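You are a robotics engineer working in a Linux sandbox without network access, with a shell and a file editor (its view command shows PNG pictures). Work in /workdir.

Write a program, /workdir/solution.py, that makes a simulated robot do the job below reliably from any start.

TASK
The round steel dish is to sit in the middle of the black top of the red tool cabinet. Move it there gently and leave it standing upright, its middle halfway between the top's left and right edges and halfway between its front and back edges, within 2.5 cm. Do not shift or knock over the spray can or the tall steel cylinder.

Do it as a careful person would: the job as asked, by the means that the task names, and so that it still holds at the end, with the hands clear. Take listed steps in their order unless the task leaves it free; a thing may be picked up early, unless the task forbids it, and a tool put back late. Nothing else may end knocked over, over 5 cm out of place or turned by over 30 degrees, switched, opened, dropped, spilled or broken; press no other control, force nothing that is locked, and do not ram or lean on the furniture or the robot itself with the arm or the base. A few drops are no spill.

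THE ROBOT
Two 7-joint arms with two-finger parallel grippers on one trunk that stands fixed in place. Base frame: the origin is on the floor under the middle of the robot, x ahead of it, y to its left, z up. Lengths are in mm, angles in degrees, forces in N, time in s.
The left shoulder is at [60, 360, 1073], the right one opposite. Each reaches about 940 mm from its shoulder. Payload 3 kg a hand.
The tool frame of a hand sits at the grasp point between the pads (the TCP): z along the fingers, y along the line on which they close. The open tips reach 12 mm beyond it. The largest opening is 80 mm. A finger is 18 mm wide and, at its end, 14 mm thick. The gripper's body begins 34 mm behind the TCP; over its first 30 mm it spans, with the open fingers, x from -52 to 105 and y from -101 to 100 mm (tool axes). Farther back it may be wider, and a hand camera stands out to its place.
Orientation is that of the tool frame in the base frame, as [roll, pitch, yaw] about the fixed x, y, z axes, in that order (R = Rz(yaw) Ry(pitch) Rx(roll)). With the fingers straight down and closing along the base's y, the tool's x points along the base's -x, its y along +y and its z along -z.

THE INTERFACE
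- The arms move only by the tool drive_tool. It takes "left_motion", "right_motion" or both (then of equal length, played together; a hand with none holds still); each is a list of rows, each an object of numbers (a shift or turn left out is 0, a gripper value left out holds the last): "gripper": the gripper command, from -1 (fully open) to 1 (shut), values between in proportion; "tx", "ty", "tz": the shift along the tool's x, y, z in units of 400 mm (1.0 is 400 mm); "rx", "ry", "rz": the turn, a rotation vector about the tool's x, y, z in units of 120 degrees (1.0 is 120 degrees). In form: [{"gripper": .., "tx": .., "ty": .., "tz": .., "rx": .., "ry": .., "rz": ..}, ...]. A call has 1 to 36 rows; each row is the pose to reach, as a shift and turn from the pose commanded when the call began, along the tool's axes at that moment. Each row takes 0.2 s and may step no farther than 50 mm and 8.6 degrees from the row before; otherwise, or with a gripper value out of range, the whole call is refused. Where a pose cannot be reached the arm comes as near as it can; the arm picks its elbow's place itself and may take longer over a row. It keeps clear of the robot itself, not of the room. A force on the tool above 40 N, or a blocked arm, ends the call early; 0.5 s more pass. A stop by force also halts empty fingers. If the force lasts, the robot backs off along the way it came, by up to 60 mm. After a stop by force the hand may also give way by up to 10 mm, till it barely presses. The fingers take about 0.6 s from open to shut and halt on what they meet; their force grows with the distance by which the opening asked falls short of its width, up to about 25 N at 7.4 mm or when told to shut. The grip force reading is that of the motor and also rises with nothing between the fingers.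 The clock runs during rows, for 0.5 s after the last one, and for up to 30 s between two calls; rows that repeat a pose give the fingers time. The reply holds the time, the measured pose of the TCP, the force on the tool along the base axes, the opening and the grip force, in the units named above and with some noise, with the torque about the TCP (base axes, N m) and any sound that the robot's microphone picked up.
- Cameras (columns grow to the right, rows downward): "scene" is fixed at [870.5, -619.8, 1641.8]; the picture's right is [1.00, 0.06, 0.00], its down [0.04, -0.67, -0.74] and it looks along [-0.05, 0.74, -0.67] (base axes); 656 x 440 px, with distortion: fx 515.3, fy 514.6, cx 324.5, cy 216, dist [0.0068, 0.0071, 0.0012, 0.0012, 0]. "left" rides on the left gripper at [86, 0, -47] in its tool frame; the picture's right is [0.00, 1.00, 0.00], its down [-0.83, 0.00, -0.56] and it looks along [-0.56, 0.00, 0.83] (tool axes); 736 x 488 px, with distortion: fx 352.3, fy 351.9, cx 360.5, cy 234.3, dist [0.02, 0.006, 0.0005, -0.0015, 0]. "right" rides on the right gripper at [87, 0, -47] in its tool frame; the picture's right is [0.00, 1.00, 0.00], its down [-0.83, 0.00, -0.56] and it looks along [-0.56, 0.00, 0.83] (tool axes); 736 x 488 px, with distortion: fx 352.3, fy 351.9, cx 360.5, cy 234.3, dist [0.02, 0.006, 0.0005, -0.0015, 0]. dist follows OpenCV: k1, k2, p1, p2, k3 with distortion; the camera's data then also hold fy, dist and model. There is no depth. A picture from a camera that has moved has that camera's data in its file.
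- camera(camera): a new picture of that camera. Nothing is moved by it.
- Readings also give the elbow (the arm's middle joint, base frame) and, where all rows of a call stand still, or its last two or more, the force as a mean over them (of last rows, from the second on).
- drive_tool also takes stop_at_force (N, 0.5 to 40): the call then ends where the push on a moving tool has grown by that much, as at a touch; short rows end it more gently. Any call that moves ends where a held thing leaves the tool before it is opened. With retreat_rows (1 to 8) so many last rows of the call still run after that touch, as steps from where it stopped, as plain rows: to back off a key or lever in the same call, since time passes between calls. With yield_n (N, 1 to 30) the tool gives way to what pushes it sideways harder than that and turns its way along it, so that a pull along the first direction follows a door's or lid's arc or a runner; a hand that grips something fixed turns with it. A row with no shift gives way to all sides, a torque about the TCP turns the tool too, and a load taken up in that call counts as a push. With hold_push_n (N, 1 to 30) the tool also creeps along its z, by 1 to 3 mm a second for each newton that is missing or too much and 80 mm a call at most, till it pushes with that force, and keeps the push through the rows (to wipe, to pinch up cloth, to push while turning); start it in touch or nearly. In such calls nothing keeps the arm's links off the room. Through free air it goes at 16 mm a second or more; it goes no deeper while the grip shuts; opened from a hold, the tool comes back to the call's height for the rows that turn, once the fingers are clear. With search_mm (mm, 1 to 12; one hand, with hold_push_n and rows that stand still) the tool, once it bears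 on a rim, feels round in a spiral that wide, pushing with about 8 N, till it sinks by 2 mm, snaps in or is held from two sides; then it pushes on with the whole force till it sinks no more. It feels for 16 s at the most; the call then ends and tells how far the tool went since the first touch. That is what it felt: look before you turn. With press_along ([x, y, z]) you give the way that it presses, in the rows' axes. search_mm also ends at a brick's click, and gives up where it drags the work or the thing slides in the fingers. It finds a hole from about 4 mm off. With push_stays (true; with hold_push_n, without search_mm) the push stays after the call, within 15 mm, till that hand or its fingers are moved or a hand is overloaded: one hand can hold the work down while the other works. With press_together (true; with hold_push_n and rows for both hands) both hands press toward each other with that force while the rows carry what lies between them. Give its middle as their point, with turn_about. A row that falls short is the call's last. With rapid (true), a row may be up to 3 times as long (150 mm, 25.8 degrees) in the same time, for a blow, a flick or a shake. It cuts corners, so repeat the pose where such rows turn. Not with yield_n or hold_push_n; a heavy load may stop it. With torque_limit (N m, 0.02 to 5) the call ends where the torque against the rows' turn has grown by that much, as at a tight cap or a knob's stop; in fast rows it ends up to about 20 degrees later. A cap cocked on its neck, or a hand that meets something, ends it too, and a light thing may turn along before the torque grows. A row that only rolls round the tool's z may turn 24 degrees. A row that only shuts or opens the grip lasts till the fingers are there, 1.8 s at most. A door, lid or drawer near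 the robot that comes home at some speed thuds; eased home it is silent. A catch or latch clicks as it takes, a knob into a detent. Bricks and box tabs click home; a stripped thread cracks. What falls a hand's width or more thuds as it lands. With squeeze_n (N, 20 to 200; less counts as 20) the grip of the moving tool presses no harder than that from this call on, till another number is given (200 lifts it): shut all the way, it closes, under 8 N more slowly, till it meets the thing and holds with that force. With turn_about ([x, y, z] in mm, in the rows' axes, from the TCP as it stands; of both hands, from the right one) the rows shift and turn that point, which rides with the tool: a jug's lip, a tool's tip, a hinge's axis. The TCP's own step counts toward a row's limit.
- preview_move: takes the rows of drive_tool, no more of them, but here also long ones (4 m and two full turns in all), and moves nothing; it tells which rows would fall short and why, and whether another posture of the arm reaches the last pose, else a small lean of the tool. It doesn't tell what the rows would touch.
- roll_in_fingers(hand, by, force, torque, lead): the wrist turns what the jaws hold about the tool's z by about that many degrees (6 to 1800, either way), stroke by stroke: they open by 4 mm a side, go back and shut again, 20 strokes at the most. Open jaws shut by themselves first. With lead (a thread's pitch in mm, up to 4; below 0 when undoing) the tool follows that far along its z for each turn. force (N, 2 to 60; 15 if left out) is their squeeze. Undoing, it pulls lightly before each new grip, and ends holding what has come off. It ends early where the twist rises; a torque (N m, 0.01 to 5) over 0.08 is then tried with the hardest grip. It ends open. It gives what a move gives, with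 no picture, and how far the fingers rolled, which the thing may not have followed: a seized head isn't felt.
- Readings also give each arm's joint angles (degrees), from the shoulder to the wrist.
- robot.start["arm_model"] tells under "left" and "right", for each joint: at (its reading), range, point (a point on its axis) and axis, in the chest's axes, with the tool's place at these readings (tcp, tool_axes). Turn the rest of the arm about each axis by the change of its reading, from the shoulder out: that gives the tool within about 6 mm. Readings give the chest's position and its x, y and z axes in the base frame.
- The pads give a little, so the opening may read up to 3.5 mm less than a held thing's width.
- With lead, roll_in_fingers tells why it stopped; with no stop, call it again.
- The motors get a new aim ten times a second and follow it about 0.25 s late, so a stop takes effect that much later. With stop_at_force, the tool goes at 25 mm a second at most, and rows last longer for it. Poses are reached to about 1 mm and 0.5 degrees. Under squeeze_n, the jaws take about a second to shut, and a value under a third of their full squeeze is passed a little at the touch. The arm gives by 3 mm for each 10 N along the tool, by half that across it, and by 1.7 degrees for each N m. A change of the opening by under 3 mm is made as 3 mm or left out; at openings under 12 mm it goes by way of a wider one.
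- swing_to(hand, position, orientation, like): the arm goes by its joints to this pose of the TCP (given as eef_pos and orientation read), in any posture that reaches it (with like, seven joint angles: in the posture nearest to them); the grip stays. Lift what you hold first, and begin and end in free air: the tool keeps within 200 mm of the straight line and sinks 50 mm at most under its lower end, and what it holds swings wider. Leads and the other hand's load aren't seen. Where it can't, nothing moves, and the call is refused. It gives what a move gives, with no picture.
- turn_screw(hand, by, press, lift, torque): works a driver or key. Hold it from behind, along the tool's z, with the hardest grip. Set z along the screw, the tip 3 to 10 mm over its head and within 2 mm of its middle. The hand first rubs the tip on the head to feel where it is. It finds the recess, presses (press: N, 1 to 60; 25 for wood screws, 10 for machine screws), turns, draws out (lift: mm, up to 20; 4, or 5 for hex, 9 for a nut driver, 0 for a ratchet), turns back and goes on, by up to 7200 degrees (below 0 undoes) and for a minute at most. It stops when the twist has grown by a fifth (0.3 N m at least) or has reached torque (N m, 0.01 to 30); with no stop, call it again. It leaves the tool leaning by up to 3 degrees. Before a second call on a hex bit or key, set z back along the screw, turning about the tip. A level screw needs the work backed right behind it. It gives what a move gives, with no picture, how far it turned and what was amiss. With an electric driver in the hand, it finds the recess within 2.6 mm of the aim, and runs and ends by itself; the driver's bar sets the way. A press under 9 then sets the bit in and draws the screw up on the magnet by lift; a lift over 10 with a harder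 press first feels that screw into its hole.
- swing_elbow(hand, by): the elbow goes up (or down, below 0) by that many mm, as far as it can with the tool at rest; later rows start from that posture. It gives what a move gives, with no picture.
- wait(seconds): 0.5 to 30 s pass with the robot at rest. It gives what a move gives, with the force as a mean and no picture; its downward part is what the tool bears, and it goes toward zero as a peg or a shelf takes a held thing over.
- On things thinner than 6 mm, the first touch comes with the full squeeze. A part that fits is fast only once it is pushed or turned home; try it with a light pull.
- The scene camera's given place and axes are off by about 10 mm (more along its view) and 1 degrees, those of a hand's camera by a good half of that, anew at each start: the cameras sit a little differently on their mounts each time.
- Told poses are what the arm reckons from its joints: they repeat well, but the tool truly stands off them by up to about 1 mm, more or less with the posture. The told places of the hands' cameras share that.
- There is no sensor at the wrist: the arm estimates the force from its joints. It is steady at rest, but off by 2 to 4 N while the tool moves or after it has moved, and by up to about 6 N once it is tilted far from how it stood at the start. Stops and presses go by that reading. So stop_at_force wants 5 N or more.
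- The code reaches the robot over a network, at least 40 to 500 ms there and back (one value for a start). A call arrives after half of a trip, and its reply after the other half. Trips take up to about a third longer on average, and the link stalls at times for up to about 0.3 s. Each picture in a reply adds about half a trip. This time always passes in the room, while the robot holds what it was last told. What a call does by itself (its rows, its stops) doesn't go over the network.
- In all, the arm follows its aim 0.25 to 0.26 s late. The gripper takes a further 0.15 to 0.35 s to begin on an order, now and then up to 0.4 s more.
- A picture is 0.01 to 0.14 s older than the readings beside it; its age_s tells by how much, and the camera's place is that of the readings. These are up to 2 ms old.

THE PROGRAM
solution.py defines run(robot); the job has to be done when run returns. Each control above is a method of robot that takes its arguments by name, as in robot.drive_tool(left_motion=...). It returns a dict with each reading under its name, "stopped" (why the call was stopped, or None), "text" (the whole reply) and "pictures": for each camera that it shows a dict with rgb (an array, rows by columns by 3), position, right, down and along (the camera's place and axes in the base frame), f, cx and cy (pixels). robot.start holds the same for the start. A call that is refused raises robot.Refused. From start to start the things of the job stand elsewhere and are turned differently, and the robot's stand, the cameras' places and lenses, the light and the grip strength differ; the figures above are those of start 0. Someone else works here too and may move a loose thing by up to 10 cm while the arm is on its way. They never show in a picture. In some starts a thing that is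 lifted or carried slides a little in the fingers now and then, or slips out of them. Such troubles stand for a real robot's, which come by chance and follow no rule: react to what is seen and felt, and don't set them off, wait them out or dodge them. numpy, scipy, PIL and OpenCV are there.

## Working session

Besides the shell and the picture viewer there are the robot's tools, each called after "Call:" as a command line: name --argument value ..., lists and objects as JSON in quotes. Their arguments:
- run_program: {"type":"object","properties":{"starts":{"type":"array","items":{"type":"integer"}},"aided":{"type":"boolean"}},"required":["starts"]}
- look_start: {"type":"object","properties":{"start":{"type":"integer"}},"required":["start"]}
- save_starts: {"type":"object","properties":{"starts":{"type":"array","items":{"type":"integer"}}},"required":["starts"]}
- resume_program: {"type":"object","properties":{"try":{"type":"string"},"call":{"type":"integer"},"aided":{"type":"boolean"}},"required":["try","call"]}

Start 0 reads:
time: 0.0
left_eef_pos: [549.0, 251.9, 1258.8]
left_orientation: [179.7, 0.0, 179.8]
left_ft_force: [0.0, 0.0, 0.0]
left_wrist_torque: [0.0, 0.0, 0.0]
left_width: 79.9
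left_grasp_force: 0.0
left_joint angles: [6.6, -10.2, 5.4, 102.4, 0.6, 87.7, 11.6]
left_elbow: [83.9, 349.0, 1399.0]
right_eef_pos: [654.2, -184.7, 1196.5]
right_orientation: [-180.0, 0.0, 180.0]
right_ft_force: [0.0, 0.0, 0.0]
right_wrist_torque: [0.0, 0.0, 0.0]
right_width: 79.9
right_grasp_force: 0.1
right_joint angles: [12.4, 10.9, 4.5, 86.1, -0.9, 83.1, 17.0]
right_elbow: [196.2, -323.1, 1367.9]
chest position: [-0.1, 0.1, 1072.9]
chest axes: [[1.0, 0.0, 0.0], [0.0, 1.0, 0.0], [0.0, 0.0, 1.0]]
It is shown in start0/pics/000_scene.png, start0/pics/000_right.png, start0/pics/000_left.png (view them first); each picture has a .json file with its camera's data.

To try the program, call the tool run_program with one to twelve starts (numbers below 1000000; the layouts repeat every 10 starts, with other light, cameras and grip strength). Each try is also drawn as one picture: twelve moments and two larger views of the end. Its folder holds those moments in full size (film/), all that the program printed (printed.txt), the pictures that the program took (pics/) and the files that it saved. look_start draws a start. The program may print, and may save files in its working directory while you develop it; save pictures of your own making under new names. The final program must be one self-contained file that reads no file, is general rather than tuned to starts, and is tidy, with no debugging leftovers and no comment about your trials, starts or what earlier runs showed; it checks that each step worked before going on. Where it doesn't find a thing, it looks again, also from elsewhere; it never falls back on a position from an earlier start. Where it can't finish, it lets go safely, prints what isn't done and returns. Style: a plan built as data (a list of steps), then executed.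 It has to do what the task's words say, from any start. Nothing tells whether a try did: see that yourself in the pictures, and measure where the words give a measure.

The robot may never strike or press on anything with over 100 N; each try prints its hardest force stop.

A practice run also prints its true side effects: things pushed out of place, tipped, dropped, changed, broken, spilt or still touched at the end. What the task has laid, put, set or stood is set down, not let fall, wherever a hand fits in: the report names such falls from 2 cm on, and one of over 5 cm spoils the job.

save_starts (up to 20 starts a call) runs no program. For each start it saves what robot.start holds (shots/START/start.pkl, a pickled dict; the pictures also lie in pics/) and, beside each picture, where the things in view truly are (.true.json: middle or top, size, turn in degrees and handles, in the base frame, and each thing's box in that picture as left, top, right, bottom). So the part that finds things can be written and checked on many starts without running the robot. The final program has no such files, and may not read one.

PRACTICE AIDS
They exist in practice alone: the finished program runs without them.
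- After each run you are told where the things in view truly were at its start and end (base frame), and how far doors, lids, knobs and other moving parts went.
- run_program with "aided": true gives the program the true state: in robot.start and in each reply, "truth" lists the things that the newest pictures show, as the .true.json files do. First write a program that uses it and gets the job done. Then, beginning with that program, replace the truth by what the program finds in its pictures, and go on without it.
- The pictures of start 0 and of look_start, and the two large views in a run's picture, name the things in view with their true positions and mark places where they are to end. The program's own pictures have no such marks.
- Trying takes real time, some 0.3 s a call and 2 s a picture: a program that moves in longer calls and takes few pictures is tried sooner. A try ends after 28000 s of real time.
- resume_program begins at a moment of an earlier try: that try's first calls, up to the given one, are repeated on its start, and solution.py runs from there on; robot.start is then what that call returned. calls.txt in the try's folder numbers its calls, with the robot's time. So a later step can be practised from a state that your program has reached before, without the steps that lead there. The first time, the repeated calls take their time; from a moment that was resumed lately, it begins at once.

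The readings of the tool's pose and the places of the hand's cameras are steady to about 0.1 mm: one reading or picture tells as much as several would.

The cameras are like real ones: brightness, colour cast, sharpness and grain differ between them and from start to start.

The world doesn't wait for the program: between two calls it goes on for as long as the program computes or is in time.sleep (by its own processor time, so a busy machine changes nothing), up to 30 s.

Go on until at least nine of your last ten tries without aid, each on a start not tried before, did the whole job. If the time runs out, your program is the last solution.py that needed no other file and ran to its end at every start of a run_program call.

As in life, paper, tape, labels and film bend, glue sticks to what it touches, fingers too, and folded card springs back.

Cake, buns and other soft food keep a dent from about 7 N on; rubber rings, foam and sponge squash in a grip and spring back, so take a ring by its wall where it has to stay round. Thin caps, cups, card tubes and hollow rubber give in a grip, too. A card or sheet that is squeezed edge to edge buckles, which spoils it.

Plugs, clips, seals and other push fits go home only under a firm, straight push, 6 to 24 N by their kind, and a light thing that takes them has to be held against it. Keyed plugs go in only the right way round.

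```bash
cd /workdir; ls -laR . | head -50; cat start0/pics/*.json
```

```text
.:
total 16
drwxr-xr-x  4 agent agent 4096 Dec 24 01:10 .
drwxr-xr-x 22 root  root  4096 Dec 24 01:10 ..
drwxr-xr-x  2 agent agent 4096 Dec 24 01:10 pics
drwxr-xr-x  3 agent agent 4096 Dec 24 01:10 start0

./pics:
total 8
drwxr-xr-x 2 agent agent 4096 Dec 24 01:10 .
drwxr-xr-x 4 agent agent 4096 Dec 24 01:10 ..

./start0:
total 12
drwxr-xr-x 3 agent agent 4096 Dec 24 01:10 .
drwxr-xr-x 4 agent agent 4096 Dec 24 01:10 ..
drwxr-xr-x 2 agent agent 4096 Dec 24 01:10 pics

./start0/pics:
total 1300
drwxr-xr-x 2 agent agent   4096 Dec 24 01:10 .
drwxr-xr-x 3 agent agent   4096 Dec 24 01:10 ..
-rw-r--r-- 1 agent agent    265 Jan  1  1970 000_left.json
-rw-r--r-- 1 agent agent 439405 Jan  1  1970 000_left.png
-rw-r--r-- 1 agent agent    270 Jan  1  1970 000_right.json
-rw-r--r-- 1 agent agent 424391 Jan  1  1970 000_right.png
-rw-r--r-- 1 agent agent    271 Jan  1  1970 000_scene.json
-rw-r--r-- 1 agent agent 441499 Jan  1  1970 000_scene.png
{"position": [462.3, 252.4, 1305.4], "right": [0.0035, 1.0, 0.0046], "down": [0.826, -0.0055, 0.5637], "along": [0.5637, 0.0019, -0.826], "f": 352.3, "cx": 360.5, "cy": 234.3, "fy": 351.9, "dist": [0.02, 0.006, 0.0005, -0.0015, 0], "model": "radial", "age_s": 0.11}{"position": [567.6, -184.6, 1243.0], "right": [-0.0004, 1.0, -0.001], "down": [0.8268, 0.0009, 0.5625], "along": [0.5625, -0.0006, -0.8269], "f": 352.3, "cx": 360.5, "cy": 234.3, "fy": 351.9, "dist": [0.02, 0.006, 0.0005, -0.0015, 0], "model": "radial", "age_s": 0.094}{"position": [870.5, -619.8, 1641.8], "right": [0.9981, 0.061, 0.0], "down": [0.0409, -0.669, -0.7422], "along": [-0.0453, 0.7408, -0.6702], "f": 515.3, "cx": 324.5, "cy": 216.0, "fy": 514.6, "dist": [0.0068, 0.0071, 0.0012, 0.0012, 0], "model":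 "radial", "age_s": 0.109}
```

View /workdir/start0/pics/000_scene.png

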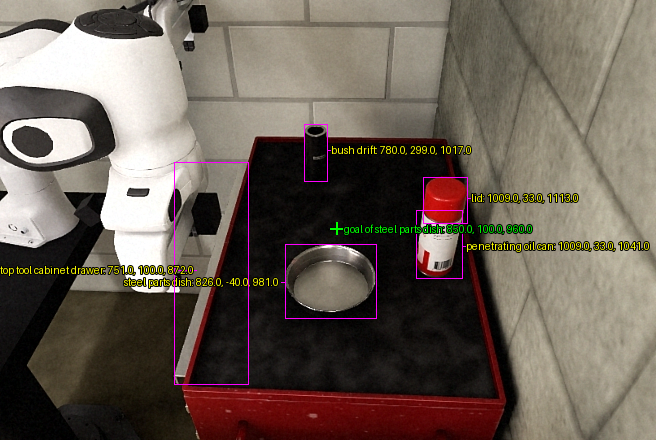

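View /workdir/start0/pics/000_right.png

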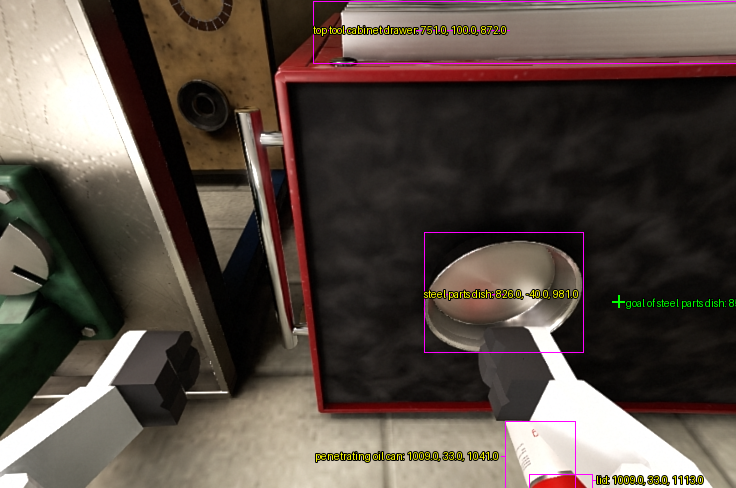

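View /workdir/start0/pics/000_left.png

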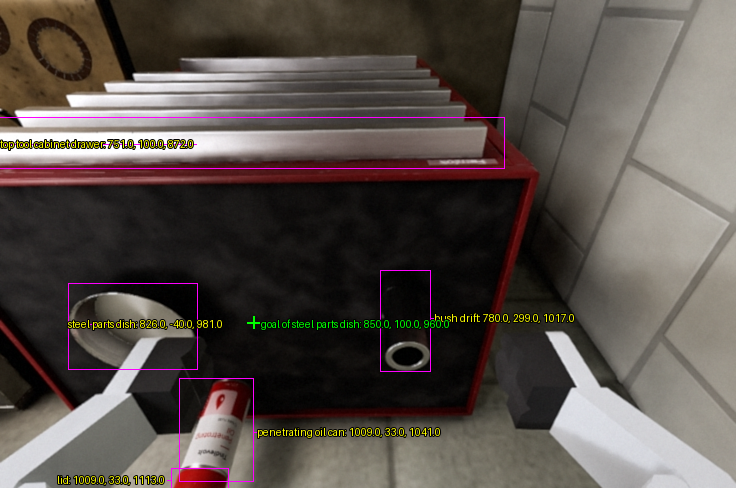

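Call:
save_starts --starts '[0,1,2,3,4,5,6,7,8,9,10,11,12,13,14,15,16,17,18,19]'

```text
shots/0: start.pkl, pics/000_scene.true.json, pics/000_right.true.json, pics/000_left.true.json
shots/1: start.pkl, pics/000_scene.true.json, pics/000_right.true.json, pics/000_left.true.json
shots/2: start.pkl, pics/000_scene.true.json, pics/000_right.true.json, pics/000_left.true.json
shots/3: start.pkl, pics/000_scene.true.json, pics/000_right.true.json, pics/000_left.true.json
shots/4: start.pkl, pics/000_scene.true.json, pics/000_right.true.json, pics/000_left.true.json
shots/5: start.pkl, pics/000_scene.true.json, pics/000_right.true.json, pics/000_left.true.json
shots/6: start.pkl, pics/000_scene.true.json, pics/000_right.true.json, pics/000_left.true.json
shots/7: start.pkl, pics/000_scene.true.json, pics/000_right.true.json, pics/000_left.true.json
shots/8: start.pkl, pics/000_scene.true.json, pics/000_right.true.json, pics/000_left.true.json
shots/9: start.pkl, pics/000_scene.true.json, pics/000_right.true.json, pics/000_left.true.json
shots/10: start.pkl, pics/000_scene.true.json, pics/000_right.true.json, pics/000_left.true.json
shots/11: start.pkl, pics/000_scene.true.json, pics/000_right.true.json, pics/000_left.true.json
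shots/12: start.pkl, pics/000_scene.true.json, pics/000_right.true.json, pics/000_left.true.json
shots/13: start.pkl, pics/000_scene.true.json, pics/000_right.true.json, pics/000_left.true.json
shots/14: start.pkl, pics/000_scene.true.json, pics/000_right.true.json, pics/000_left.true.json
shots/15: start.pkl, pics/000_scene.true.json, pics/000_right.true.json, pics/000_left.true.json
shots/16: start.pkl, pics/000_scene.true.json, pics/000_right.true.json, pics/000_left.true.json
shots/17: start.pkl, pics/000_scene.true.json, pics/000_right.true.json, pics/000_left.true.json
shots/18: start.pkl, pics/000_scene.true.json, pics/000_right.true.json, pics/000_left.true.json
shots/19: start.pkl, pics/000_scene.true.json, pics/000_right.true.json, pics/000_left.true.json
```

```bash
cd /workdir; ls shots/0 shots/0/pics; cat shots/0/pics/000_scene.true.json; echo; python3 -c "
import pickle,pprint
s=pickle.load(open('shots/0/start.pkl','rb'))
for k,v in s.items():
    if k=='pictures':
        for c,p in v.items(): print(c,{a:(b if a!='rgb' else b.shape) for a,b in p.items()})
    else: print(repr(k),v)
"; nproc; python3 -c "import cv2,scipy,numpy;print(cv2.__version__,scipy.__version__,numpy.__version__)"; python3 -c "import matplotlib"
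```

```text
shots/0:
pics
start.pkl

shots/0/pics:
000_left.json
000_left.png
000_left.true.json
000_right.json
000_right.png
000_right.true.json
000_scene.json
000_scene.png
000_scene.true.json
{"time_s": 0.0, "things": [{"name": "steel parts dish", "centre": [826.0, -40.0, 981.0], "size": [150.0, 146.0, 42.0], "yaw": 82.0, "tilt": 0, "foot_top_z": [960.0, 1002.0], "box": [285, 244, 376, 318]}, {"name": "tool cabinet top", "top": [850.0, 100.0, 960.0], "size": [656.0, 436.0], "yaw": -90.0}, {"name": "penetrating oil can", "centre": [1009.0, 33.0, 1041.0], "size": [66.0, 66.0, 162.0], "yaw": -103.0, "tilt": 0, "foot_top_z": [960.0, 1121.0], "box": [416, 210, 462, 278]}, {"name": "bush drift", "centre": [780.0, 299.0, 1017.0], "size": [46.0, 46.0, 115.0], "yaw": 24.0, "tilt": 0, "foot_top_z": [960.0, 1075.0], "box": [304, 124, 327, 181]}, {"name": "lid", "centre": [1009.0, 33.0, 1113.0], "size": [66.0, 66.0, 46.0], "yaw": -103.0, "tilt": 0, "foot_top_z": [1090.0, 1136.0], "box": [423, 177, 467, 223]}, {"name": "top tool cabinet drawer", "centre": [751.0, 100.0, 872.0], "handles": [[588.0, 100.0, 912.0]], "moves": "slides", "axis": [-1.0, 0.0, 0.0], "now": 0.0, "shut_open": [0.0, 375.0], "box": [174, 162, 248, 384]}]}
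'stopped' None
'text' time: 0.0
left_eef_pos: [549.0, 251.9, 1258.8]
left_orientation: [179.7, 0.0, 179.8]
left_ft_force: [0.0, 0.0, 0.0]
left_wrist_torque: [0.0, 0.0, 0.0]
left_width: 79.9
left_grasp_force: 0.0
left_joint angles: [6.6, -10.2, 5.4, 102.4, 0.6, 87.7, 11.6]
left_elbow: [83.9, 349.0, 1399.0]
right_eef_pos: [654.2, -184.7, 1196.5]
right_orientation: [-180.0, 0.0, 180.0]
right_ft_force: [0.0, 0.0, 0.0]
right_wrist_torque: [0.0, 0.0, 0.0]
right_width: 79.9
right_grasp_force: 0.1
right_joint angles: [12.4, 10.9, 4.5, 86.1, -0.9, 83.1, 17.0]
right_elbow: [196.2, -323.1, 1367.9]
chest position: [-0.1, 0.1, 1072.9]
chest axes: [[1.0, 0.0, 0.0], [0.0, 1.0, 0.0], [0.0, 0.0, 1.0]]
'time' 0.0
'left_eef_pos' [549.0, 251.9, 1258.8]
'left_orientation' [179.7, 0.0, 179.8]
'left_ft_force' [0.0, 0.0, 0.0]
'left_wrist_torque' [0.0, 0.0, 0.0]
'left_width' 79.9
'left_grasp_force' 0.0
'left_joint angles' [6.6, -10.2, 5.4, 102.4, 0.6, 87.7, 11.6]
'left_elbow' [83.9, 349.0, 1399.0]
'right_eef_pos' [654.2, -184.7, 1196.5]
'right_orientation' [-180.0, 0.0, 180.0]
'right_ft_force' [0.0, 0.0, 0.0]
'right_wrist_torque' [0.0, 0.0, 0.0]
'right_width' 79.9
'right_grasp_force' 0.1
'right_joint angles' [12.4, 10.9, 4.5, 86.1, -0.9, 83.1, 17.0]
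'right_elbow' [196.2, -323.1, 1367.9]
'chest position' [-0.1, 0.1, 1072.9]
'chest axes' [[1.0, 0.0, 0.0], [0.0, 1.0, 0.0], [0.0, 0.0, 1.0]]
scene {'position': array([ 870.5, -619.8, 1641.8]), 'right': array([0.9981, 0.061 , 0.    ]), 'down': array([ 0.0409, -0.669 , -0.7422]), 'along': array([-0.0453,  0.7408, -0.6702]), 'f': 515.3, 'cx': 324.5, 'cy': 216.0, 'fy': 514.6, 'dist': array([0.0068, 0.0071, 0.0012, 0.0012, 0.    ]), 'model': 'radial', 'age_s': 0.109, 'rgb': (440, 656, 3)}
right {'position': array([ 567.6, -184.6, 1243. ]), 'right': array([-4.e-04,  1.e+00, -1.e-03]), 'down': array([0.8268, 0.0009, 0.5625]), 'along': array([ 5.625e-01, -6.000e-04, -8.269e-01]), 'f': 352.3, 'cx': 360.5, 'cy': 234.3, 'fy': 351.9, 'dist': array([ 0.02  ,  0.006 ,  0.0005, -0.0015,  0.    ]), 'model': 'radial', 'age_s': 0.094, 'rgb': (488, 736, 3)}
left {'position': array([ 462.3,  252.4, 1305.4]), 'right': array([0.0035, 1.    , 0.0046]), 'down': array([ 0.826 , -0.0055,  0.5637]), 'along': array([ 0.5637,  0.0019, -0.826 ]), 'f': 352.3, 'cx': 360.5, 'cy': 234.3, 'fy': 351.9, 'dist': array([ 0.02  ,  0.006 ,  0.0005, -0.0015,  0.    ]), 'model': 'radial', 'age_s': 0.11, 'rgb': (488, 736, 3)}
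'arm_model' {'left': {'at': [6.57, -10.16, 5.37, 102.39, 0.63, 87.74, 11.64], 'range': [[-164.0, 164.0], [-99.0, 99.0], [-164.0, 164.0], [6.0, 174.0], [-164.0, 164.0], [-33.0, 179.0], [-209.0, 119.0]], 'point': [[60.0, 360.0, 0.0], [60.0, 360.0, 0.0], [4.6, 366.4, 311.0], [84.1, 349.4, 325.5], [462.6, 268.8, 392.7], [462.6, 268.8, 392.7], [548.8, 251.3, 285.7]], 'axis': [[0.0, 0.0, -1.0], [0.1145, 0.9934, 0.0], [0.1752, -0.0202, -0.9843], [0.2055, 0.9785, 0.0165], [-0.978, 0.2048, 0.0398], [0.2051, 0.9787, 0.0055], [-0.0008, -0.0055, 1.0]], 'slides': [False, False, False, False, False, False, False], 'tcp': [548.9, 251.9, 185.7], 'tool_axes': [[-1.0, 0.0035, -0.0008], [0.0035, 1.0, 0.0055], [0.0008, 0.0055, -1.0]]}, 'right': {'at': [12.43, 10.88, 4.53, 86.06, -0.85, 83.13, 16.98], 'range': [[-164.0, 164.0], [-99.0, 99.0], [-164.0, 164.0], [6.0, 174.0], [-164.0, 164.0], [-33.0, 179.0], [-209.0, 119.0]], 'point': [[60.0, -360.0, 0.0], [60.0, -360.0, 0.0], [118.2, -347.2, 310.3], [195.7, -323.4, 294.8], [570.1, -210.3, 330.6], [570.1, -210.3, 330.6], [654.2, -184.6, 223.5]], 'axis': [[0.0, 0.0, 1.0], [-0.2153, 0.9766, 0.0], [0.1843, 0.0406, 0.982], [-0.2903, 0.9568, 0.0149], [0.9495, 0.29, -0.1202], [-0.2921, 0.9564, 0.0001], [-0.0006, 0.0, -1.0]], 'slides': [False, False, False, False, False, False, False], 'tcp': [654.2, -184.6, 123.5], 'tool_axes': [[-1.0, -0.0001, 0.0006], [-0.0001, 1.0, 0.0], [-0.0006, 0.0, -1.0]]}}
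2
4.12.0 1.16.1 2.3.5Traceback (most recent call last):
  File "<string>", line 1, in <module>
    import matplotlib
ModuleNotFoundError: No module named 'matplotlib'
```

```bash
cd /workdir; python3 -c "
import json,pickle
for i in range(20):
    s=pickle.load(open(f'shots/{i}/start.pkl','rb'))
    print(i,s['left_eef_pos'],s['right_eef_pos'],s['left_orientation'],s['right_orientation'],s['chest position'],s['pictures']['scene']['position'],s['pictures']['scene']['along'])
    t=json.load(open(f'shots/{i}/pics/000_scene.true.json'))
    for o in (t if isinstance(t,list) else t.get('things',t)):
        print('   ',o)
"
```

```text
0 [549.0, 251.9, 1258.8] [654.2, -184.7, 1196.5] [179.7, 0.0, 179.8] [-180.0, 0.0, 180.0] [-0.1, 0.1, 1072.9] [ 870.5 -619.8 1641.8] [-0.0453  0.7408 -0.6702]
    {'name': 'steel parts dish', 'centre': [826.0, -40.0, 981.0], 'size': [150.0, 146.0, 42.0], 'yaw': 82.0, 'tilt': 0, 'foot_top_z': [960.0, 1002.0], 'box': [285, 244, 376, 318]}
    {'name': 'tool cabinet top', 'top': [850.0, 100.0, 960.0], 'size': [656.0, 436.0], 'yaw': -90.0}
    {'name': 'penetrating oil can', 'centre': [1009.0, 33.0, 1041.0], 'size': [66.0, 66.0, 162.0], 'yaw': -103.0, 'tilt': 0, 'foot_top_z': [960.0, 1121.0], 'box': [416, 210, 462, 278]}
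    {'name': 'bush drift', 'centre': [780.0, 299.0, 1017.0], 'size': [46.0, 46.0, 115.0], 'yaw': 24.0, 'tilt': 0, 'foot_top_z': [960.0, 1075.0], 'box': [304, 124, 327, 181]}
    {'name': 'lid', 'centre': [1009.0, 33.0, 1113.0], 'size': [66.0, 66.0, 46.0], 'yaw': -103.0, 'tilt': 0, 'foot_top_z': [1090.0, 1136.0], 'box': [423, 177, 467, 223]}
    {'name': 'top tool cabinet drawer', 'centre': [751.0, 100.0, 872.0], 'handles': [[588.0, 100.0, 912.0]], 'moves': 'slides', 'axis': [-1.0, 0.0, 0.0], 'now': 0.0, 'shut_open': [0.0, 375.0], 'box': [174, 162, 248, 384]}
1 [489.0, 306.6, 1227.1] [468.7, -124.3, 1259.3] [-180.0, -0.1, -180.0] [180.0, -0.1, -180.0] [-0.0, -0.1, 1073.2] [ 616.  -512.8 1716.7] [ 0.1773  0.6576 -0.7322]
    {'name': 'steel parts dish', 'centre': [757.0, 5.0, 981.0], 'size': [150.0, 146.0, 42.0], 'yaw': -112.0, 'tilt': 0, 'foot_top_z': [960.0, 1002.0], 'box': [285, 227, 383, 309]}
    {'name': 'tool cabinet top', 'top': [800.0, 150.0, 960.0], 'size': [656.0, 436.0], 'yaw': -90.0}
    {'name': 'penetrating oil can', 'centre': [915.0, -128.0, 1041.0], 'size': [66.0, 66.0, 162.0], 'yaw': -97.0, 'tilt': 0, 'foot_top_z': [960.0, 1121.0], 'box': [439, 271, 500, 346]}
    {'name': 'bush drift', 'centre': [687.0, 313.0, 1017.0], 'size': [46.0, 46.0, 115.0], 'yaw': -39.0, 'tilt': 0, 'foot_top_z': [960.0, 1075.0], 'box': [235, 105, 267, 169]}
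    {'name': 'top tool cabinet drawer', 'centre': [701.0, 150.0, 872.0], 'handles': [[538.0, 150.0, 912.0]], 'moves': 'slides', 'axis': [-1.0, 0.0, 0.0], 'now': 0.0, 'shut_open': [0.0, 375.0], 'box': [172, 143, 233, 416]}
2 [493.0, 304.2, 1198.0] [624.2, -258.8, 1278.8] [-180.0, -0.1, 180.0] [180.0, 0.0, -180.0] [-0.1, -0.0, 1073.1] [ 924.3  656.9 1791.3] [-0.2344 -0.5954 -0.7685]
    {'name': 'steel parts dish', 'centre': [783.0, -14.0, 981.0], 'size': [150.0, 146.0, 42.0], 'yaw': -1.0, 'tilt': 0, 'foot_top_z': [960.0, 1002.0], 'box': [246, 188, 308, 239]}
    {'name': 'tool cabinet top', 'top': [800.0, 150.0, 960.0], 'size': [656.0, 436.0], 'yaw': -90.0}
    {'name': 'penetrating oil can', 'centre': [945.0, 82.0, 1041.0], 'size': [66.0, 66.0, 162.0], 'yaw': -21.0, 'tilt': 0, 'foot_top_z': [960.0, 1121.0], 'box': [198, 237, 238, 284]}
    {'name': 'bush drift', 'centre': [790.0, 448.0, 1017.0], 'size': [46.0, 46.0, 115.0], 'yaw': 60.0, 'tilt': 0, 'foot_top_z': [960.0, 1075.0], 'box': [338, 367, 368, 414]}
    {'name': 'press ram', 'centre': [750.0, -520.0, 1133.0], 'moves': 'slides', 'axis': [0.0, 0.0, -1.0], 'now': -0.0, 'shut_open': [0.0, 45.0], 'box': [219, 15, 242, 89]}
    {'name': 'press lever', 'centre': [829.0, -580.0, 1270.0], 'handles': [[864.0, -582.0, 1371.0]], 'moves': 'turns', 'axis': [0.0, -1.0, 0.0], 'pivot': [782.0, -570.0, 1135.0], 'now': -0.0, 'shut_open': [0.0, 126.0], 'box': [180, -8, 213, 39]}
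    {'name': 'top tool cabinet drawer', 'centre': [701.0, 150.0, 872.0], 'handles': [[538.0, 150.0, 912.0]], 'moves': 'slides', 'axis': [-1.0, 0.0, 0.0], 'now': 0.0, 'shut_open': [0.0, 375.0], 'box': [342, 171, 460, 360]}
    {'name': 'slotted anvil', 'centre': [752.0, -520.0, 941.0], 'moves': 'turns', 'axis': [0.0, 0.0, 1.0], 'pivot': [750.0, -520.0, 941.0], 'now': 0.0, 'shut_open': [0.0, 360.0], 'box': [222, 96, 260, 122]}
3 [598.1, 333.0, 1202.1] [475.1, -100.3, 1201.5] [-180.0, 0.1, 179.9] [179.9, 0.1, 179.8] [-0.1, 0.0, 1073.0] [ 865.  -486.2 1709.2] [-0.1737  0.6303 -0.7566]
    {'name': 'steel parts dish', 'centre': [658.0, -28.0, 981.0], 'size': [150.0, 146.0, 42.0], 'yaw': 147.0, 'tilt': 0, 'foot_top_z': [960.0, 1002.0], 'box': [233, 224, 323, 301]}
    {'name': 'tool cabinet top', 'top': [800.0, 200.0, 960.0], 'size': [656.0, 436.0], 'yaw': -90.0}
    {'name': 'penetrating oil can', 'centre': [982.0, 59.0, 1041.0], 'size': [66.0, 66.0, 162.0], 'yaw': -66.0, 'tilt': 0, 'foot_top_z': [960.0, 1121.0], 'box': [453, 222, 510, 289]}
    {'name': 'bush drift', 'centre': [877.0, 451.0, 1017.0], 'size': [46.0, 46.0, 115.0], 'yaw': 135.0, 'tilt': 0, 'foot_top_z': [960.0, 1075.0], 'box': [430, 73, 460, 129]}
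    {'name': 'top tool cabinet drawer', 'centre': [701.0, 200.0, 872.0], 'handles': [[538.0, 200.0, 912.0]], 'moves': 'slides', 'axis': [-1.0, 0.0, 0.0], 'now': 0.0, 'shut_open': [0.0, 375.0], 'box': [204, 99, 307, 304]}
4 [463.5, 281.4, 1267.6] [633.1, -169.2, 1236.2] [-180.0, 0.0, 179.9] [180.0, 0.0, -180.0] [0.1, -0.1, 1073.0] [ 829.2  619.3 1869.7] [-0.1397 -0.5075 -0.8503]
    {'name': 'steel parts dish', 'centre': [663.0, 31.0, 981.0], 'size': [150.0, 146.0, 42.0], 'yaw': 162.0, 'tilt': 0, 'foot_top_z': [960.0, 1002.0], 'box': [276, 147, 359, 219]}
    {'name': 'tool cabinet top', 'top': [800.0, 100.0, 960.0], 'size': [656.0, 436.0], 'yaw': -90.0}
    {'name': 'penetrating oil can', 'centre': [946.0, -112.0, 1041.0], 'size': [66.0, 66.0, 162.0], 'yaw': -34.0, 'tilt': 0, 'foot_top_z': [960.0, 1121.0], 'box': [120, 117, 172, 179]}
    {'name': 'bush drift', 'centre': [733.0, 302.0, 1017.0], 'size': [46.0, 46.0, 115.0], 'yaw': 157.0, 'tilt': 0, 'foot_top_z': [960.0, 1075.0], 'box': [304, 295, 336, 351]}
    {'name': 'lid', 'centre': [946.0, -112.0, 1113.0], 'size': [66.0, 66.0, 46.0], 'yaw': -34.0, 'tilt': 0, 'foot_top_z': [1090.0, 1136.0], 'box': [111, 88, 156, 134]}
5 [540.3, 280.8, 1188.7] [609.0, -152.2, 1255.5] [179.9, 0.1, 179.8] [-180.0, 0.0, -180.0] [0.1, 0.0, 1072.9] [ 895.4 -620.8 1594.2] [-0.1251  0.7537 -0.6452]
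    {'name': 'steel parts dish', 'centre': [722.0, 8.0, 981.0], 'size': [150.0, 146.0, 42.0], 'yaw': -165.0, 'tilt': 0, 'foot_top_z': [960.0, 1002.0], 'box': [225, 206, 324, 283]}
    {'name': 'tool cabinet top', 'top': [850.0, 150.0, 960.0], 'size': [656.0, 436.0], 'yaw': -90.0}
    {'name': 'penetrating oil can', 'centre': [967.0, -28.0, 1041.0], 'size': [66.0, 66.0, 162.0], 'yaw': -160.0, 'tilt': 0, 'foot_top_z': [960.0, 1121.0], 'box': [411, 227, 469, 310]}
    {'name': 'bush drift', 'centre': [674.0, 320.0, 1017.0], 'size': [46.0, 46.0, 115.0], 'yaw': 54.0, 'tilt': 0, 'foot_top_z': [960.0, 1075.0], 'box': [272, 89, 299, 153]}
    {'name': 'top tool cabinet drawer', 'centre': [751.0, 150.0, 872.0], 'handles': [[588.0, 150.0, 912.0]], 'moves': 'slides', 'axis': [-1.0, 0.0, 0.0], 'now': 0.0, 'shut_open': [0.0, 375.0], 'box': [163, 125, 267, 345]}
    {'name': 'lid', 'centre': [967.0, -28.0, 1113.0], 'size': [66.0, 66.0, 46.0], 'yaw': -160.0, 'tilt': 0, 'foot_top_z': [1090.0, 1136.0], 'box': [420, 185, 474, 243]}
    {'name': 'press ram', 'centre': [800.0, -520.0, 1133.0], 'moves': 'slides', 'axis': [0.0, 0.0, -1.0], 'now': -0.0, 'shut_open': [0.0, 45.0]}
6 [434.7, 281.3, 1215.7] [581.8, -160.8, 1220.2] [179.9, 0.0, 180.0] [180.0, 0.0, -179.9] [-0.1, 0.1, 1072.9] [ 890.3 -581.1 1637.5] [-0.179   0.7111 -0.68  ]
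    {'name': 'steel parts dish', 'centre': [721.0, 177.0, 981.0], 'size': [150.0, 146.0, 42.0], 'yaw': 92.0, 'tilt': 0, 'foot_top_z': [960.0, 1002.0], 'box': [299, 166, 375, 223]}
    {'name': 'tool cabinet top', 'top': [800.0, 150.0, 960.0], 'size': [656.0, 436.0], 'yaw': -90.0}
    {'name': 'penetrating oil can', 'centre': [931.0, 205.0, 1041.0], 'size': [66.0, 66.0, 162.0], 'yaw': 178.0, 'tilt': 0, 'foot_top_z': [960.0, 1121.0], 'box': [426, 158, 470, 223]}
    {'name': 'bush drift', 'centre': [656.0, 374.0, 1017.0], 'size': [46.0, 46.0, 115.0], 'yaw': -177.0, 'tilt': 0, 'foot_top_z': [960.0, 1075.0], 'box': [318, 98, 339, 153]}
    {'name': 'press ram', 'centre': [750.0, -520.0, 1133.0], 'moves': 'slides', 'axis': [0.0, 0.0, -1.0], 'now': -0.0, 'shut_open': [0.0, 45.0]}
7 [473.0, 221.6, 1241.6] [626.5, -251.2, 1268.9] [-180.0, 0.0, 180.0] [180.0, 0.0, 180.0] [0.0, 0.0, 1073.0] [ 309.3  709.5 1613.6] [ 0.5038 -0.56   -0.6578]
    {'name': 'steel parts dish', 'centre': [769.0, -11.0, 981.0], 'size': [150.0, 146.0, 42.0], 'yaw': 65.0, 'tilt': 0, 'foot_top_z': [960.0, 1002.0], 'box': [353, 160, 420, 207]}
    {'name': 'tool cabinet top', 'top': [850.0, 200.0, 960.0], 'size': [656.0, 436.0], 'yaw': -90.0}
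    {'name': 'penetrating oil can', 'centre': [929.0, -28.0, 1041.0], 'size': [66.0, 66.0, 162.0], 'yaw': -44.0, 'tilt': 0, 'foot_top_z': [960.0, 1121.0], 'box': [325, 119, 352, 171]}
    {'name': 'bush drift', 'centre': [868.0, 372.0, 1017.0], 'size': [46.0, 46.0, 115.0], 'yaw': -57.0, 'tilt': 0, 'foot_top_z': [960.0, 1075.0], 'box': [207, 209, 239, 269]}
    {'name': 'press ram', 'centre': [800.0, -470.0, 1133.0], 'moves': 'slides', 'axis': [0.0, 0.0, -1.0], 'now': -0.0, 'shut_open': [0.0, 45.0]}
    {'name': 'press lever', 'centre': [879.0, -530.0, 1270.0], 'handles': [[914.0, -532.0, 1371.0]], 'moves': 'turns', 'axis': [0.0, -1.0, 0.0], 'pivot': [832.0, -520.0, 1135.0], 'now': -0.0, 'shut_open': [0.0, 126.0], 'box': [477, -9, 484, 15]}
    {'name': 'lid', 'centre': [929.0, -28.0, 1113.0], 'size': [66.0, 66.0, 46.0], 'yaw': -44.0, 'tilt': 0, 'foot_top_z': [1090.0, 1136.0], 'box': [325, 94, 353, 125]}
    {'name': 'slotted anvil', 'centre': [802.0, -470.0, 941.0], 'moves': 'turns', 'axis': [0.0, 0.0, 1.0], 'pivot': [800.0, -470.0, 941.0], 'now': 0.0, 'shut_open': [0.0, 360.0]}
    {'name': 'sun gear bush', 'centre': [580.0, -540.0, 945.0], 'moves': 'slides', 'axis': [0.0, 0.0, -1.0], 'now': 0.0, 'shut_open': [0.0, 15.0], 'box': [548, 134, 561, 144]}
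8 [464.5, 276.0, 1241.5] [541.7, -144.9, 1207.7] [-180.0, 0.0, -180.0] [-180.0, 0.0, -180.0] [-0.0, 0.0, 1073.0] [ 797.9 -396.7 1811.5] [-0.0214  0.5518 -0.8337]
    {'name': 'steel parts dish', 'centre': [816.0, 40.0, 981.0], 'size': [150.0, 146.0, 42.0], 'yaw': -39.0, 'tilt': 0, 'foot_top_z': [960.0, 1002.0], 'box': [280, 227, 376, 312]}
    {'name': 'tool cabinet top', 'top': [850.0, 200.0, 960.0], 'size': [656.0, 436.0], 'yaw': -90.0}
    {'name': 'penetrating oil can', 'centre': [1036.0, 164.0, 1041.0], 'size': [66.0, 66.0, 162.0], 'yaw': 47.0, 'tilt': 0, 'foot_top_z': [960.0, 1121.0], 'box': [435, 172, 490, 236]}
    {'name': 'bush drift', 'centre': [731.0, 366.0, 1017.0], 'size': [46.0, 46.0, 115.0], 'yaw': 21.0, 'tilt': 0, 'foot_top_z': [960.0, 1075.0], 'box': [272, 75, 299, 136]}
    {'name': 'press ram', 'centre': [800.0, -470.0, 1133.0], 'moves': 'slides', 'axis': [0.0, 0.0, -1.0], 'now': -0.0, 'shut_open': [0.0, 45.0]}
9 [612.1, 279.2, 1213.2] [495.6, -144.0, 1199.7] [-180.0, 0.0, -180.0] [-180.0, 0.0, -180.0] [-0.0, -0.0, 1072.9] [ 638.7 -382.5 1828.8] [ 0.174   0.5032 -0.8465]
    {'name': 'steel parts dish', 'centre': [807.0, -46.0, 981.0], 'size': [150.0, 146.0, 42.0], 'yaw': -72.0, 'tilt': 0, 'foot_top_z': [960.0, 1002.0], 'box': [317, 248, 417, 340]}
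    {'name': 'tool cabinet top', 'top': [800.0, 150.0, 960.0], 'size': [656.0, 436.0], 'yaw': -90.0}
    {'name': 'penetrating oil can', 'centre': [978.0, -8.0, 1041.0], 'size': [66.0, 66.0, 162.0], 'yaw': -104.0, 'tilt': 0, 'foot_top_z': [960.0, 1121.0], 'box': [434, 208, 489, 269]}
    {'name': 'bush drift', 'centre': [604.0, 366.0, 1017.0], 'size': [46.0, 46.0, 115.0], 'yaw': -62.0, 'tilt': 0, 'foot_top_z': [960.0, 1075.0], 'box': [157, 100, 197, 153]}
    {'name': 'top tool cabinet drawer', 'centre': [701.0, 150.0, 872.0], 'handles': [[538.0, 150.0, 912.0]], 'moves': 'slides', 'axis': [-1.0, 0.0, 0.0], 'now': 0.0, 'shut_open': [0.0, 375.0], 'box': [146, 131, 234, 429]}
10 [627.1, 267.0, 1275.9] [624.4, -176.6, 1212.6] [180.0, 0.0, -179.9] [180.0, 0.0, -180.0] [0.1, 0.2, 1073.0] [ 919.3 -979.3 1707. ] [-0.0857  0.8423 -0.5321]
    {'name': 'steel parts dish', 'centre': [826.0, -40.0, 981.0], 'size': [150.0, 146.0, 42.0], 'yaw': 82.0, 'tilt': 0, 'foot_top_z': [960.0, 1002.0], 'box': [297, 246, 372, 301]}
    {'name': 'tool cabinet top', 'top': [850.0, 100.0, 960.0], 'size': [656.0, 436.0], 'yaw': -90.0}
    {'name': 'penetrating oil can', 'centre': [1009.0, 33.0, 1041.0], 'size': [66.0, 66.0, 162.0], 'yaw': -103.0, 'tilt': 0, 'foot_top_z': [960.0, 1121.0], 'box': [407, 216, 444, 276]}
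    {'name': 'bush drift', 'centre': [780.0, 299.0, 1017.0], 'size': [46.0, 46.0, 115.0], 'yaw': 24.0, 'tilt': 0, 'foot_top_z': [960.0, 1075.0], 'box': [317, 154, 336, 204]}
    {'name': 'press ram', 'centre': [800.0, -570.0, 1133.0], 'moves': 'slides', 'axis': [0.0, 0.0, -1.0], 'now': -0.0, 'shut_open': [0.0, 45.0], 'box': [254, 382, 285, 441]}
    {'name': 'lid', 'centre': [1009.0, 33.0, 1113.0], 'size': [66.0, 66.0, 46.0], 'yaw': -103.0, 'tilt': 0, 'foot_top_z': [1090.0, 1136.0], 'box': [412, 188, 447, 223]}
11 [623.0, 295.4, 1256.0] [501.9, -146.6, 1186.9] [-180.0, 0.0, 180.0] [-180.0, 0.1, 179.9] [0.0, 0.0, 1072.9] [ 658.7 -516.  1703.8] [ 0.1582  0.662  -0.7326]
    {'name': 'steel parts dish', 'centre': [757.0, 5.0, 981.0], 'size': [150.0, 146.0, 42.0], 'yaw': -112.0, 'tilt': 0, 'foot_top_z': [960.0, 1002.0], 'box': [257, 245, 360, 334]}
    {'name': 'tool cabinet top', 'top': [800.0, 150.0, 960.0], 'size': [656.0, 436.0], 'yaw': -90.0}
    {'name': 'penetrating oil can', 'centre': [915.0, -128.0, 1041.0], 'size': [66.0, 66.0, 162.0], 'yaw': -97.0, 'tilt': 0, 'foot_top_z': [960.0, 1121.0], 'box': [417, 299, 480, 377]}
    {'name': 'bush drift', 'centre': [687.0, 313.0, 1017.0], 'size': [46.0, 46.0, 115.0], 'yaw': -39.0, 'tilt': 0, 'foot_top_z': [960.0, 1075.0], 'box': [214, 116, 247, 183]}
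    {'name': 'top tool cabinet drawer', 'centre': [701.0, 150.0, 872.0], 'handles': [[538.0, 150.0, 912.0]], 'moves': 'slides', 'axis': [-1.0, 0.0, 0.0], 'now': 0.0, 'shut_open': [0.0, 375.0], 'box': [152, 154, 194, 441]}
    {'name': 'lid', 'centre': [915.0, -128.0, 1113.0], 'size': [66.0, 66.0, 46.0], 'yaw': -97.0, 'tilt': 0, 'foot_top_z': [1090.0, 1136.0], 'box': [430, 260, 489, 323]}
12 [561.4, 298.2, 1231.7] [568.3, -138.2, 1259.9] [180.0, 0.0, -180.0] [-180.0, 0.0, 180.0] [-0.2, 0.1, 1072.9] [ 748.4 -483.3 1735.6] [ 0.0453  0.6288 -0.7763]
    {'name': 'steel parts dish', 'centre': [783.0, -14.0, 981.0], 'size': [150.0, 146.0, 42.0], 'yaw': -1.0, 'tilt': 0, 'foot_top_z': [960.0, 1002.0], 'box': [269, 233, 369, 322]}
    {'name': 'tool cabinet top', 'top': [800.0, 150.0, 960.0], 'size': [656.0, 436.0], 'yaw': -90.0}
    {'name': 'penetrating oil can', 'centre': [945.0, 82.0, 1041.0], 'size': [66.0, 66.0, 162.0], 'yaw': -21.0, 'tilt': 0, 'foot_top_z': [960.0, 1121.0], 'box': [392, 180, 443, 248]}
    {'name': 'bush drift', 'centre': [790.0, 448.0, 1017.0], 'size': [46.0, 46.0, 115.0], 'yaw': 60.0, 'tilt': 0, 'foot_top_z': [960.0, 1075.0], 'box': [290, 39, 315, 102]}
    {'name': 'top tool cabinet drawer', 'centre': [701.0, 150.0, 872.0], 'handles': [[538.0, 150.0, 912.0]], 'moves': 'slides', 'axis': [-1.0, 0.0, 0.0], 'now': 0.0, 'shut_open': [0.0, 375.0], 'box': [156, 115, 193, 395]}
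    {'name': 'press ram', 'centre': [750.0, -520.0, 1133.0], 'moves': 'slides', 'axis': [0.0, 0.0, -1.0], 'now': -0.0, 'shut_open': [0.0, 45.0]}
13 [512.0, 300.0, 1249.6] [576.9, -131.8, 1263.3] [180.0, 0.0, 180.0] [-180.0, 0.0, 180.0] [-0.1, -0.1, 1072.9] [ 851.6 -566.3 2120.3] [-0.0577  0.5327 -0.8443]
    {'name': 'steel parts dish', 'centre': [658.0, -28.0, 981.0], 'size': [150.0, 146.0, 42.0], 'yaw': 147.0, 'tilt': 0, 'foot_top_z': [960.0, 1002.0], 'box': [224, 248, 295, 314]}
    {'name': 'tool cabinet top', 'top': [800.0, 200.0, 960.0], 'size': [656.0, 436.0], 'yaw': -90.0}
    {'name': 'penetrating oil can', 'centre': [982.0, 59.0, 1041.0], 'size': [66.0, 66.0, 162.0], 'yaw': -66.0, 'tilt': 0, 'foot_top_z': [960.0, 1121.0], 'box': [397, 240, 434, 283]}
    {'name': 'bush drift', 'centre': [877.0, 451.0, 1017.0], 'size': [46.0, 46.0, 115.0], 'yaw': 135.0, 'tilt': 0, 'foot_top_z': [960.0, 1075.0], 'box': [368, 93, 390, 138]}
    {'name': 'press ram', 'centre': [750.0, -470.0, 1133.0], 'moves': 'slides', 'axis': [0.0, 0.0, -1.0], 'now': -0.0, 'shut_open': [0.0, 45.0]}
    {'name': 'top tool cabinet drawer', 'centre': [701.0, 200.0, 872.0], 'handles': [[538.0, 200.0, 912.0]], 'moves': 'slides', 'axis': [-1.0, 0.0, 0.0], 'now': 0.0, 'shut_open': [0.0, 375.0], 'box': [203, 115, 260, 318]}
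14 [554.1, 320.3, 1266.9] [504.7, -162.1, 1201.7] [-180.0, 0.0, 180.0] [-180.0, 0.0, -180.0] [-0.1, 0.0, 1072.9] [ 876.8  612.5 1865.6] [-0.1565 -0.5366 -0.8292]
    {'name': 'steel parts dish', 'centre': [663.0, 31.0, 981.0], 'size': [150.0, 146.0, 42.0], 'yaw': 162.0, 'tilt': 0, 'foot_top_z': [960.0, 1002.0], 'box': [303, 175, 379, 240]}
    {'name': 'tool cabinet top', 'top': [800.0, 100.0, 960.0], 'size': [656.0, 436.0], 'yaw': -90.0}
    {'name': 'penetrating oil can', 'centre': [946.0, -112.0, 1041.0], 'size': [66.0, 66.0, 162.0], 'yaw': -34.0, 'tilt': 0, 'foot_top_z': [960.0, 1121.0], 'box': [163, 149, 207, 204]}
    {'name': 'bush drift', 'centre': [733.0, 302.0, 1017.0], 'size': [46.0, 46.0, 115.0], 'yaw': 158.0, 'tilt': 0, 'foot_top_z': [960.0, 1075.0], 'box': [333, 310, 364, 362]}
15 [490.8, 240.3, 1257.8] [574.9, -181.6, 1270.1] [-180.0, 0.0, 180.0] [179.9, 0.0, 179.9] [0.1, 0.1, 1073.0] [ 927.1 -460.4 1783.9] [-0.2353  0.5303 -0.8145]
    {'name': 'steel parts dish', 'centre': [722.0, 8.0, 981.0], 'size': [150.0, 146.0, 42.0], 'yaw': -165.0, 'tilt': 0, 'foot_top_z': [960.0, 1002.0], 'box': [286, 209, 357, 271]}
    {'name': 'tool cabinet top', 'top': [850.0, 150.0, 960.0], 'size': [656.0, 436.0], 'yaw': -90.0}
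    {'name': 'penetrating oil can', 'centre': [967.0, -28.0, 1041.0], 'size': [66.0, 66.0, 162.0], 'yaw': -160.0, 'tilt': 0, 'foot_top_z': [960.0, 1121.0], 'box': [408, 270, 453, 320]}
    {'name': 'bush drift', 'centre': [674.0, 320.0, 1017.0], 'size': [46.0, 46.0, 115.0], 'yaw': 54.0, 'tilt': 0, 'foot_top_z': [960.0, 1075.0], 'box': [346, 108, 367, 154]}
    {'name': 'press ram', 'centre': [800.0, -520.0, 1133.0], 'moves': 'slides', 'axis': [0.0, 0.0, -1.0], 'now': -0.0, 'shut_open': [0.0, 45.0]}
    {'name': 'lid', 'centre': [967.0, -28.0, 1113.0], 'size': [66.0, 66.0, 46.0], 'yaw': -160.0, 'tilt': 0, 'foot_top_z': [1090.0, 1136.0], 'box': [421, 247, 463, 291]}
16 [574.3, 327.4, 1262.8] [472.9, -108.6, 1239.7] [180.0, -0.1, 180.0] [-180.0, 0.0, 180.0] [0.0, 0.2, 1073.1] [ 755.7 -615.8 1589.8] [-0.0466  0.7914 -0.6095]
    {'name': 'steel parts dish', 'centre': [721.0, 177.0, 981.0], 'size': [150.0, 146.0, 42.0], 'yaw': 92.0, 'tilt': 0, 'foot_top_z': [960.0, 1002.0], 'box': [291, 199, 371, 256]}
    {'name': 'tool cabinet top', 'top': [800.0, 150.0, 960.0], 'size': [656.0, 436.0], 'yaw': -90.0}
    {'name': 'penetrating oil can', 'centre': [931.0, 205.0, 1041.0], 'size': [66.0, 66.0, 162.0], 'yaw': 178.0, 'tilt': 0, 'foot_top_z': [960.0, 1121.0], 'box': [422, 178, 466, 245]}
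    {'name': 'bush drift', 'centre': [656.0, 374.0, 1017.0], 'size': [46.0, 46.0, 115.0], 'yaw': -177.0, 'tilt': 0, 'foot_top_z': [960.0, 1075.0], 'box': [295, 132, 317, 188]}
    {'name': 'lid', 'centre': [931.0, 205.0, 1113.0], 'size': [66.0, 66.0, 46.0], 'yaw': 178.0, 'tilt': 0, 'foot_top_z': [1090.0, 1136.0], 'box': [430, 149, 471, 188]}
    {'name': 'top tool cabinet drawer', 'centre': [701.0, 150.0, 872.0], 'handles': [[538.0, 150.0, 912.0]], 'moves': 'slides', 'axis': [-1.0, 0.0, 0.0], 'now': 0.0, 'shut_open': [0.0, 375.0], 'box': [195, 177, 268, 393]}
17 [431.9, 298.0, 1178.7] [571.6, -160.7, 1272.1] [180.0, 0.0, 179.9] [180.0, 0.0, 179.9] [0.0, -0.1, 1072.9] [ 896.   696.5 1868.4] [-0.1844 -0.5572 -0.8096]
    {'name': 'steel parts dish', 'centre': [769.0, -11.0, 981.0], 'size': [150.0, 146.0, 42.0], 'yaw': 65.0, 'tilt': 0, 'foot_top_z': [960.0, 1002.0], 'box': [246, 159, 308, 211]}
    {'name': 'tool cabinet top', 'top': [850.0, 200.0, 960.0], 'size': [656.0, 436.0], 'yaw': -90.0}
    {'name': 'penetrating oil can', 'centre': [929.0, -28.0, 1041.0], 'size': [66.0, 66.0, 162.0], 'yaw': -44.0, 'tilt': 0, 'foot_top_z': [960.0, 1121.0], 'box': [189, 167, 227, 215]}
    {'name': 'bush drift', 'centre': [868.0, 372.0, 1017.0], 'size': [46.0, 46.0, 115.0], 'yaw': -57.0, 'tilt': 0, 'foot_top_z': [960.0, 1075.0], 'box': [265, 314, 294, 360]}
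    {'name': 'press ram', 'centre': [800.0, -470.0, 1133.0], 'moves': 'slides', 'axis': [0.0, 0.0, -1.0], 'now': -0.0, 'shut_open': [0.0, 45.0], 'box': [203, -8, 229, 67]}
    {'name': 'lid', 'centre': [929.0, -28.0, 1113.0], 'size': [66.0, 66.0, 46.0], 'yaw': -44.0, 'tilt': 0, 'foot_top_z': [1090.0, 1136.0], 'box': [182, 145, 216, 180]}
18 [552.8, 315.7, 1186.8] [568.7, -153.5, 1230.5] [-180.0, 0.0, -180.0] [179.9, 0.1, 180.0] [0.0, -0.0, 1072.9] [ 744.9 -599.  2061.1] [ 0.0557  0.5687 -0.8206]
    {'name': 'steel parts dish', 'centre': [816.0, 40.0, 981.0], 'size': [150.0, 146.0, 42.0], 'yaw': -39.0, 'tilt': 0, 'foot_top_z': [960.0, 1002.0], 'box': [299, 220, 372, 285]}
    {'name': 'tool cabinet top', 'top': [850.0, 200.0, 960.0], 'size': [656.0, 436.0], 'yaw': -90.0}
    {'name': 'penetrating oil can', 'centre': [1036.0, 164.0, 1041.0], 'size': [66.0, 66.0, 162.0], 'yaw': 47.0, 'tilt': 0, 'foot_top_z': [960.0, 1121.0], 'box': [412, 170, 451, 217]}
    {'name': 'bush drift', 'centre': [731.0, 366.0, 1017.0], 'size': [46.0, 46.0, 115.0], 'yaw': 21.0, 'tilt': 0, 'foot_top_z': [960.0, 1075.0], 'box': [273, 106, 296, 154]}
    {'name': 'top tool cabinet drawer', 'centre': [751.0, 200.0, 872.0], 'handles': [[588.0, 200.0, 912.0]], 'moves': 'slides', 'axis': [-1.0, 0.0, 0.0], 'now': 0.0, 'shut_open': [0.0, 375.0], 'box': [229, 123, 242, 339]}
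    {'name': 'press ram', 'centre': [800.0, -470.0, 1133.0], 'moves': 'slides', 'axis': [0.0, 0.0, -1.0], 'now': -0.0, 'shut_open': [0.0, 45.0]}
19 [544.3, 287.9, 1248.0] [636.6, -246.1, 1206.2] [180.0, 0.0, -180.0] [-180.0, 0.1, -179.9] [0.1, 0.0, 1072.9] [ 699.7 -499.1 1754.8] [ 0.1008  0.6198 -0.7783]
    {'name': 'steel parts dish', 'centre': [807.0, -46.0, 981.0], 'size': [150.0, 146.0, 42.0], 'yaw': -72.0, 'tilt': 0, 'foot_top_z': [960.0, 1002.0], 'box': [299, 251, 401, 341]}
    {'name': 'tool cabinet top', 'top': [800.0, 150.0, 960.0], 'size': [656.0, 436.0], 'yaw': -90.0}
    {'name': 'penetrating oil can', 'centre': [978.0, -8.0, 1041.0], 'size': [66.0, 66.0, 162.0], 'yaw': -104.0, 'tilt': 0, 'foot_top_z': [960.0, 1121.0], 'box': [429, 222, 486, 290]}
    {'name': 'bush drift', 'centre': [604.0, 366.0, 1017.0], 'size': [46.0, 46.0, 115.0], 'yaw': -62.0, 'tilt': 0, 'foot_top_z': [960.0, 1075.0], 'box': [186, 80, 220, 143]}
    {'name': 'press ram', 'centre': [750.0, -520.0, 1133.0], 'moves': 'slides', 'axis': [0.0, 0.0, -1.0], 'now': -0.0, 'shut_open': [0.0, 45.0]}
    {'name': 'slotted anvil', 'centre': [752.0, -520.0, 941.0], 'moves': 'turns', 'axis': [0.0, 0.0, 1.0], 'pivot': [750.0, -520.0, 941.0], 'now': 0.0, 'shut_open': [0.0, 360.0]}
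    {'name': 'lid', 'centre': [978.0, -8.0, 1113.0], 'size': [66.0, 66.0, 46.0], 'yaw': -104.0, 'tilt': 0, 'foot_top_z': [1090.0, 1136.0], 'box': [443, 186, 496, 240]}
    {'name': 'top tool cabinet drawer', 'centre': [701.0, 150.0, 872.0], 'handles': [[538.0, 150.0, 912.0]], 'moves': 'slides', 'axis': [-1.0, 0.0, 0.0], 'now': 0.0, 'shut_open': [0.0, 375.0], 'box': [175, 124, 190, 151]}
```

```bash
cd /workdir; mkdir -p dev; cat > dev/mont.py <<'E'
import pickle,cv2,numpy as np,sys
def mont(ims,cols,scale=1.0):
    h=max(i.shape[0] for i in ims);w=max(i.shape[1] for i in ims)
    rows=(len(ims)+cols-1)//cols
    M=np.zeros((rows*h,cols*w,3),np.uint8)
    for k,i in enumerate(ims):
        M[(k//cols)*h:(k//cols)*h+i.shape[0],(k%cols)*w:(k%cols)*w+i.shape[1]]=i
    return cv2.resize(M,None,fx=scale,fy=scale,interpolation=cv2.INTER_AREA)
if __name__=='__main__':
    for cam in ['scene','left','right']:
        ims=[]
        for i in range(20):
            im=pickle.load(open(f'shots/{i}/start.pkl','rb'))['pictures'][cam]['rgb'][:,:,::-1].copy()
            cv2.putText(im,str(i),(10,40),0,1.3,(0,255,0),2)
            ims.append(im)
        cv2.imwrite(f'dev/m_{cam}.png',mont(ims,4,0.7))
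E
python3 dev/mont.py
```

```text
(no output)
```

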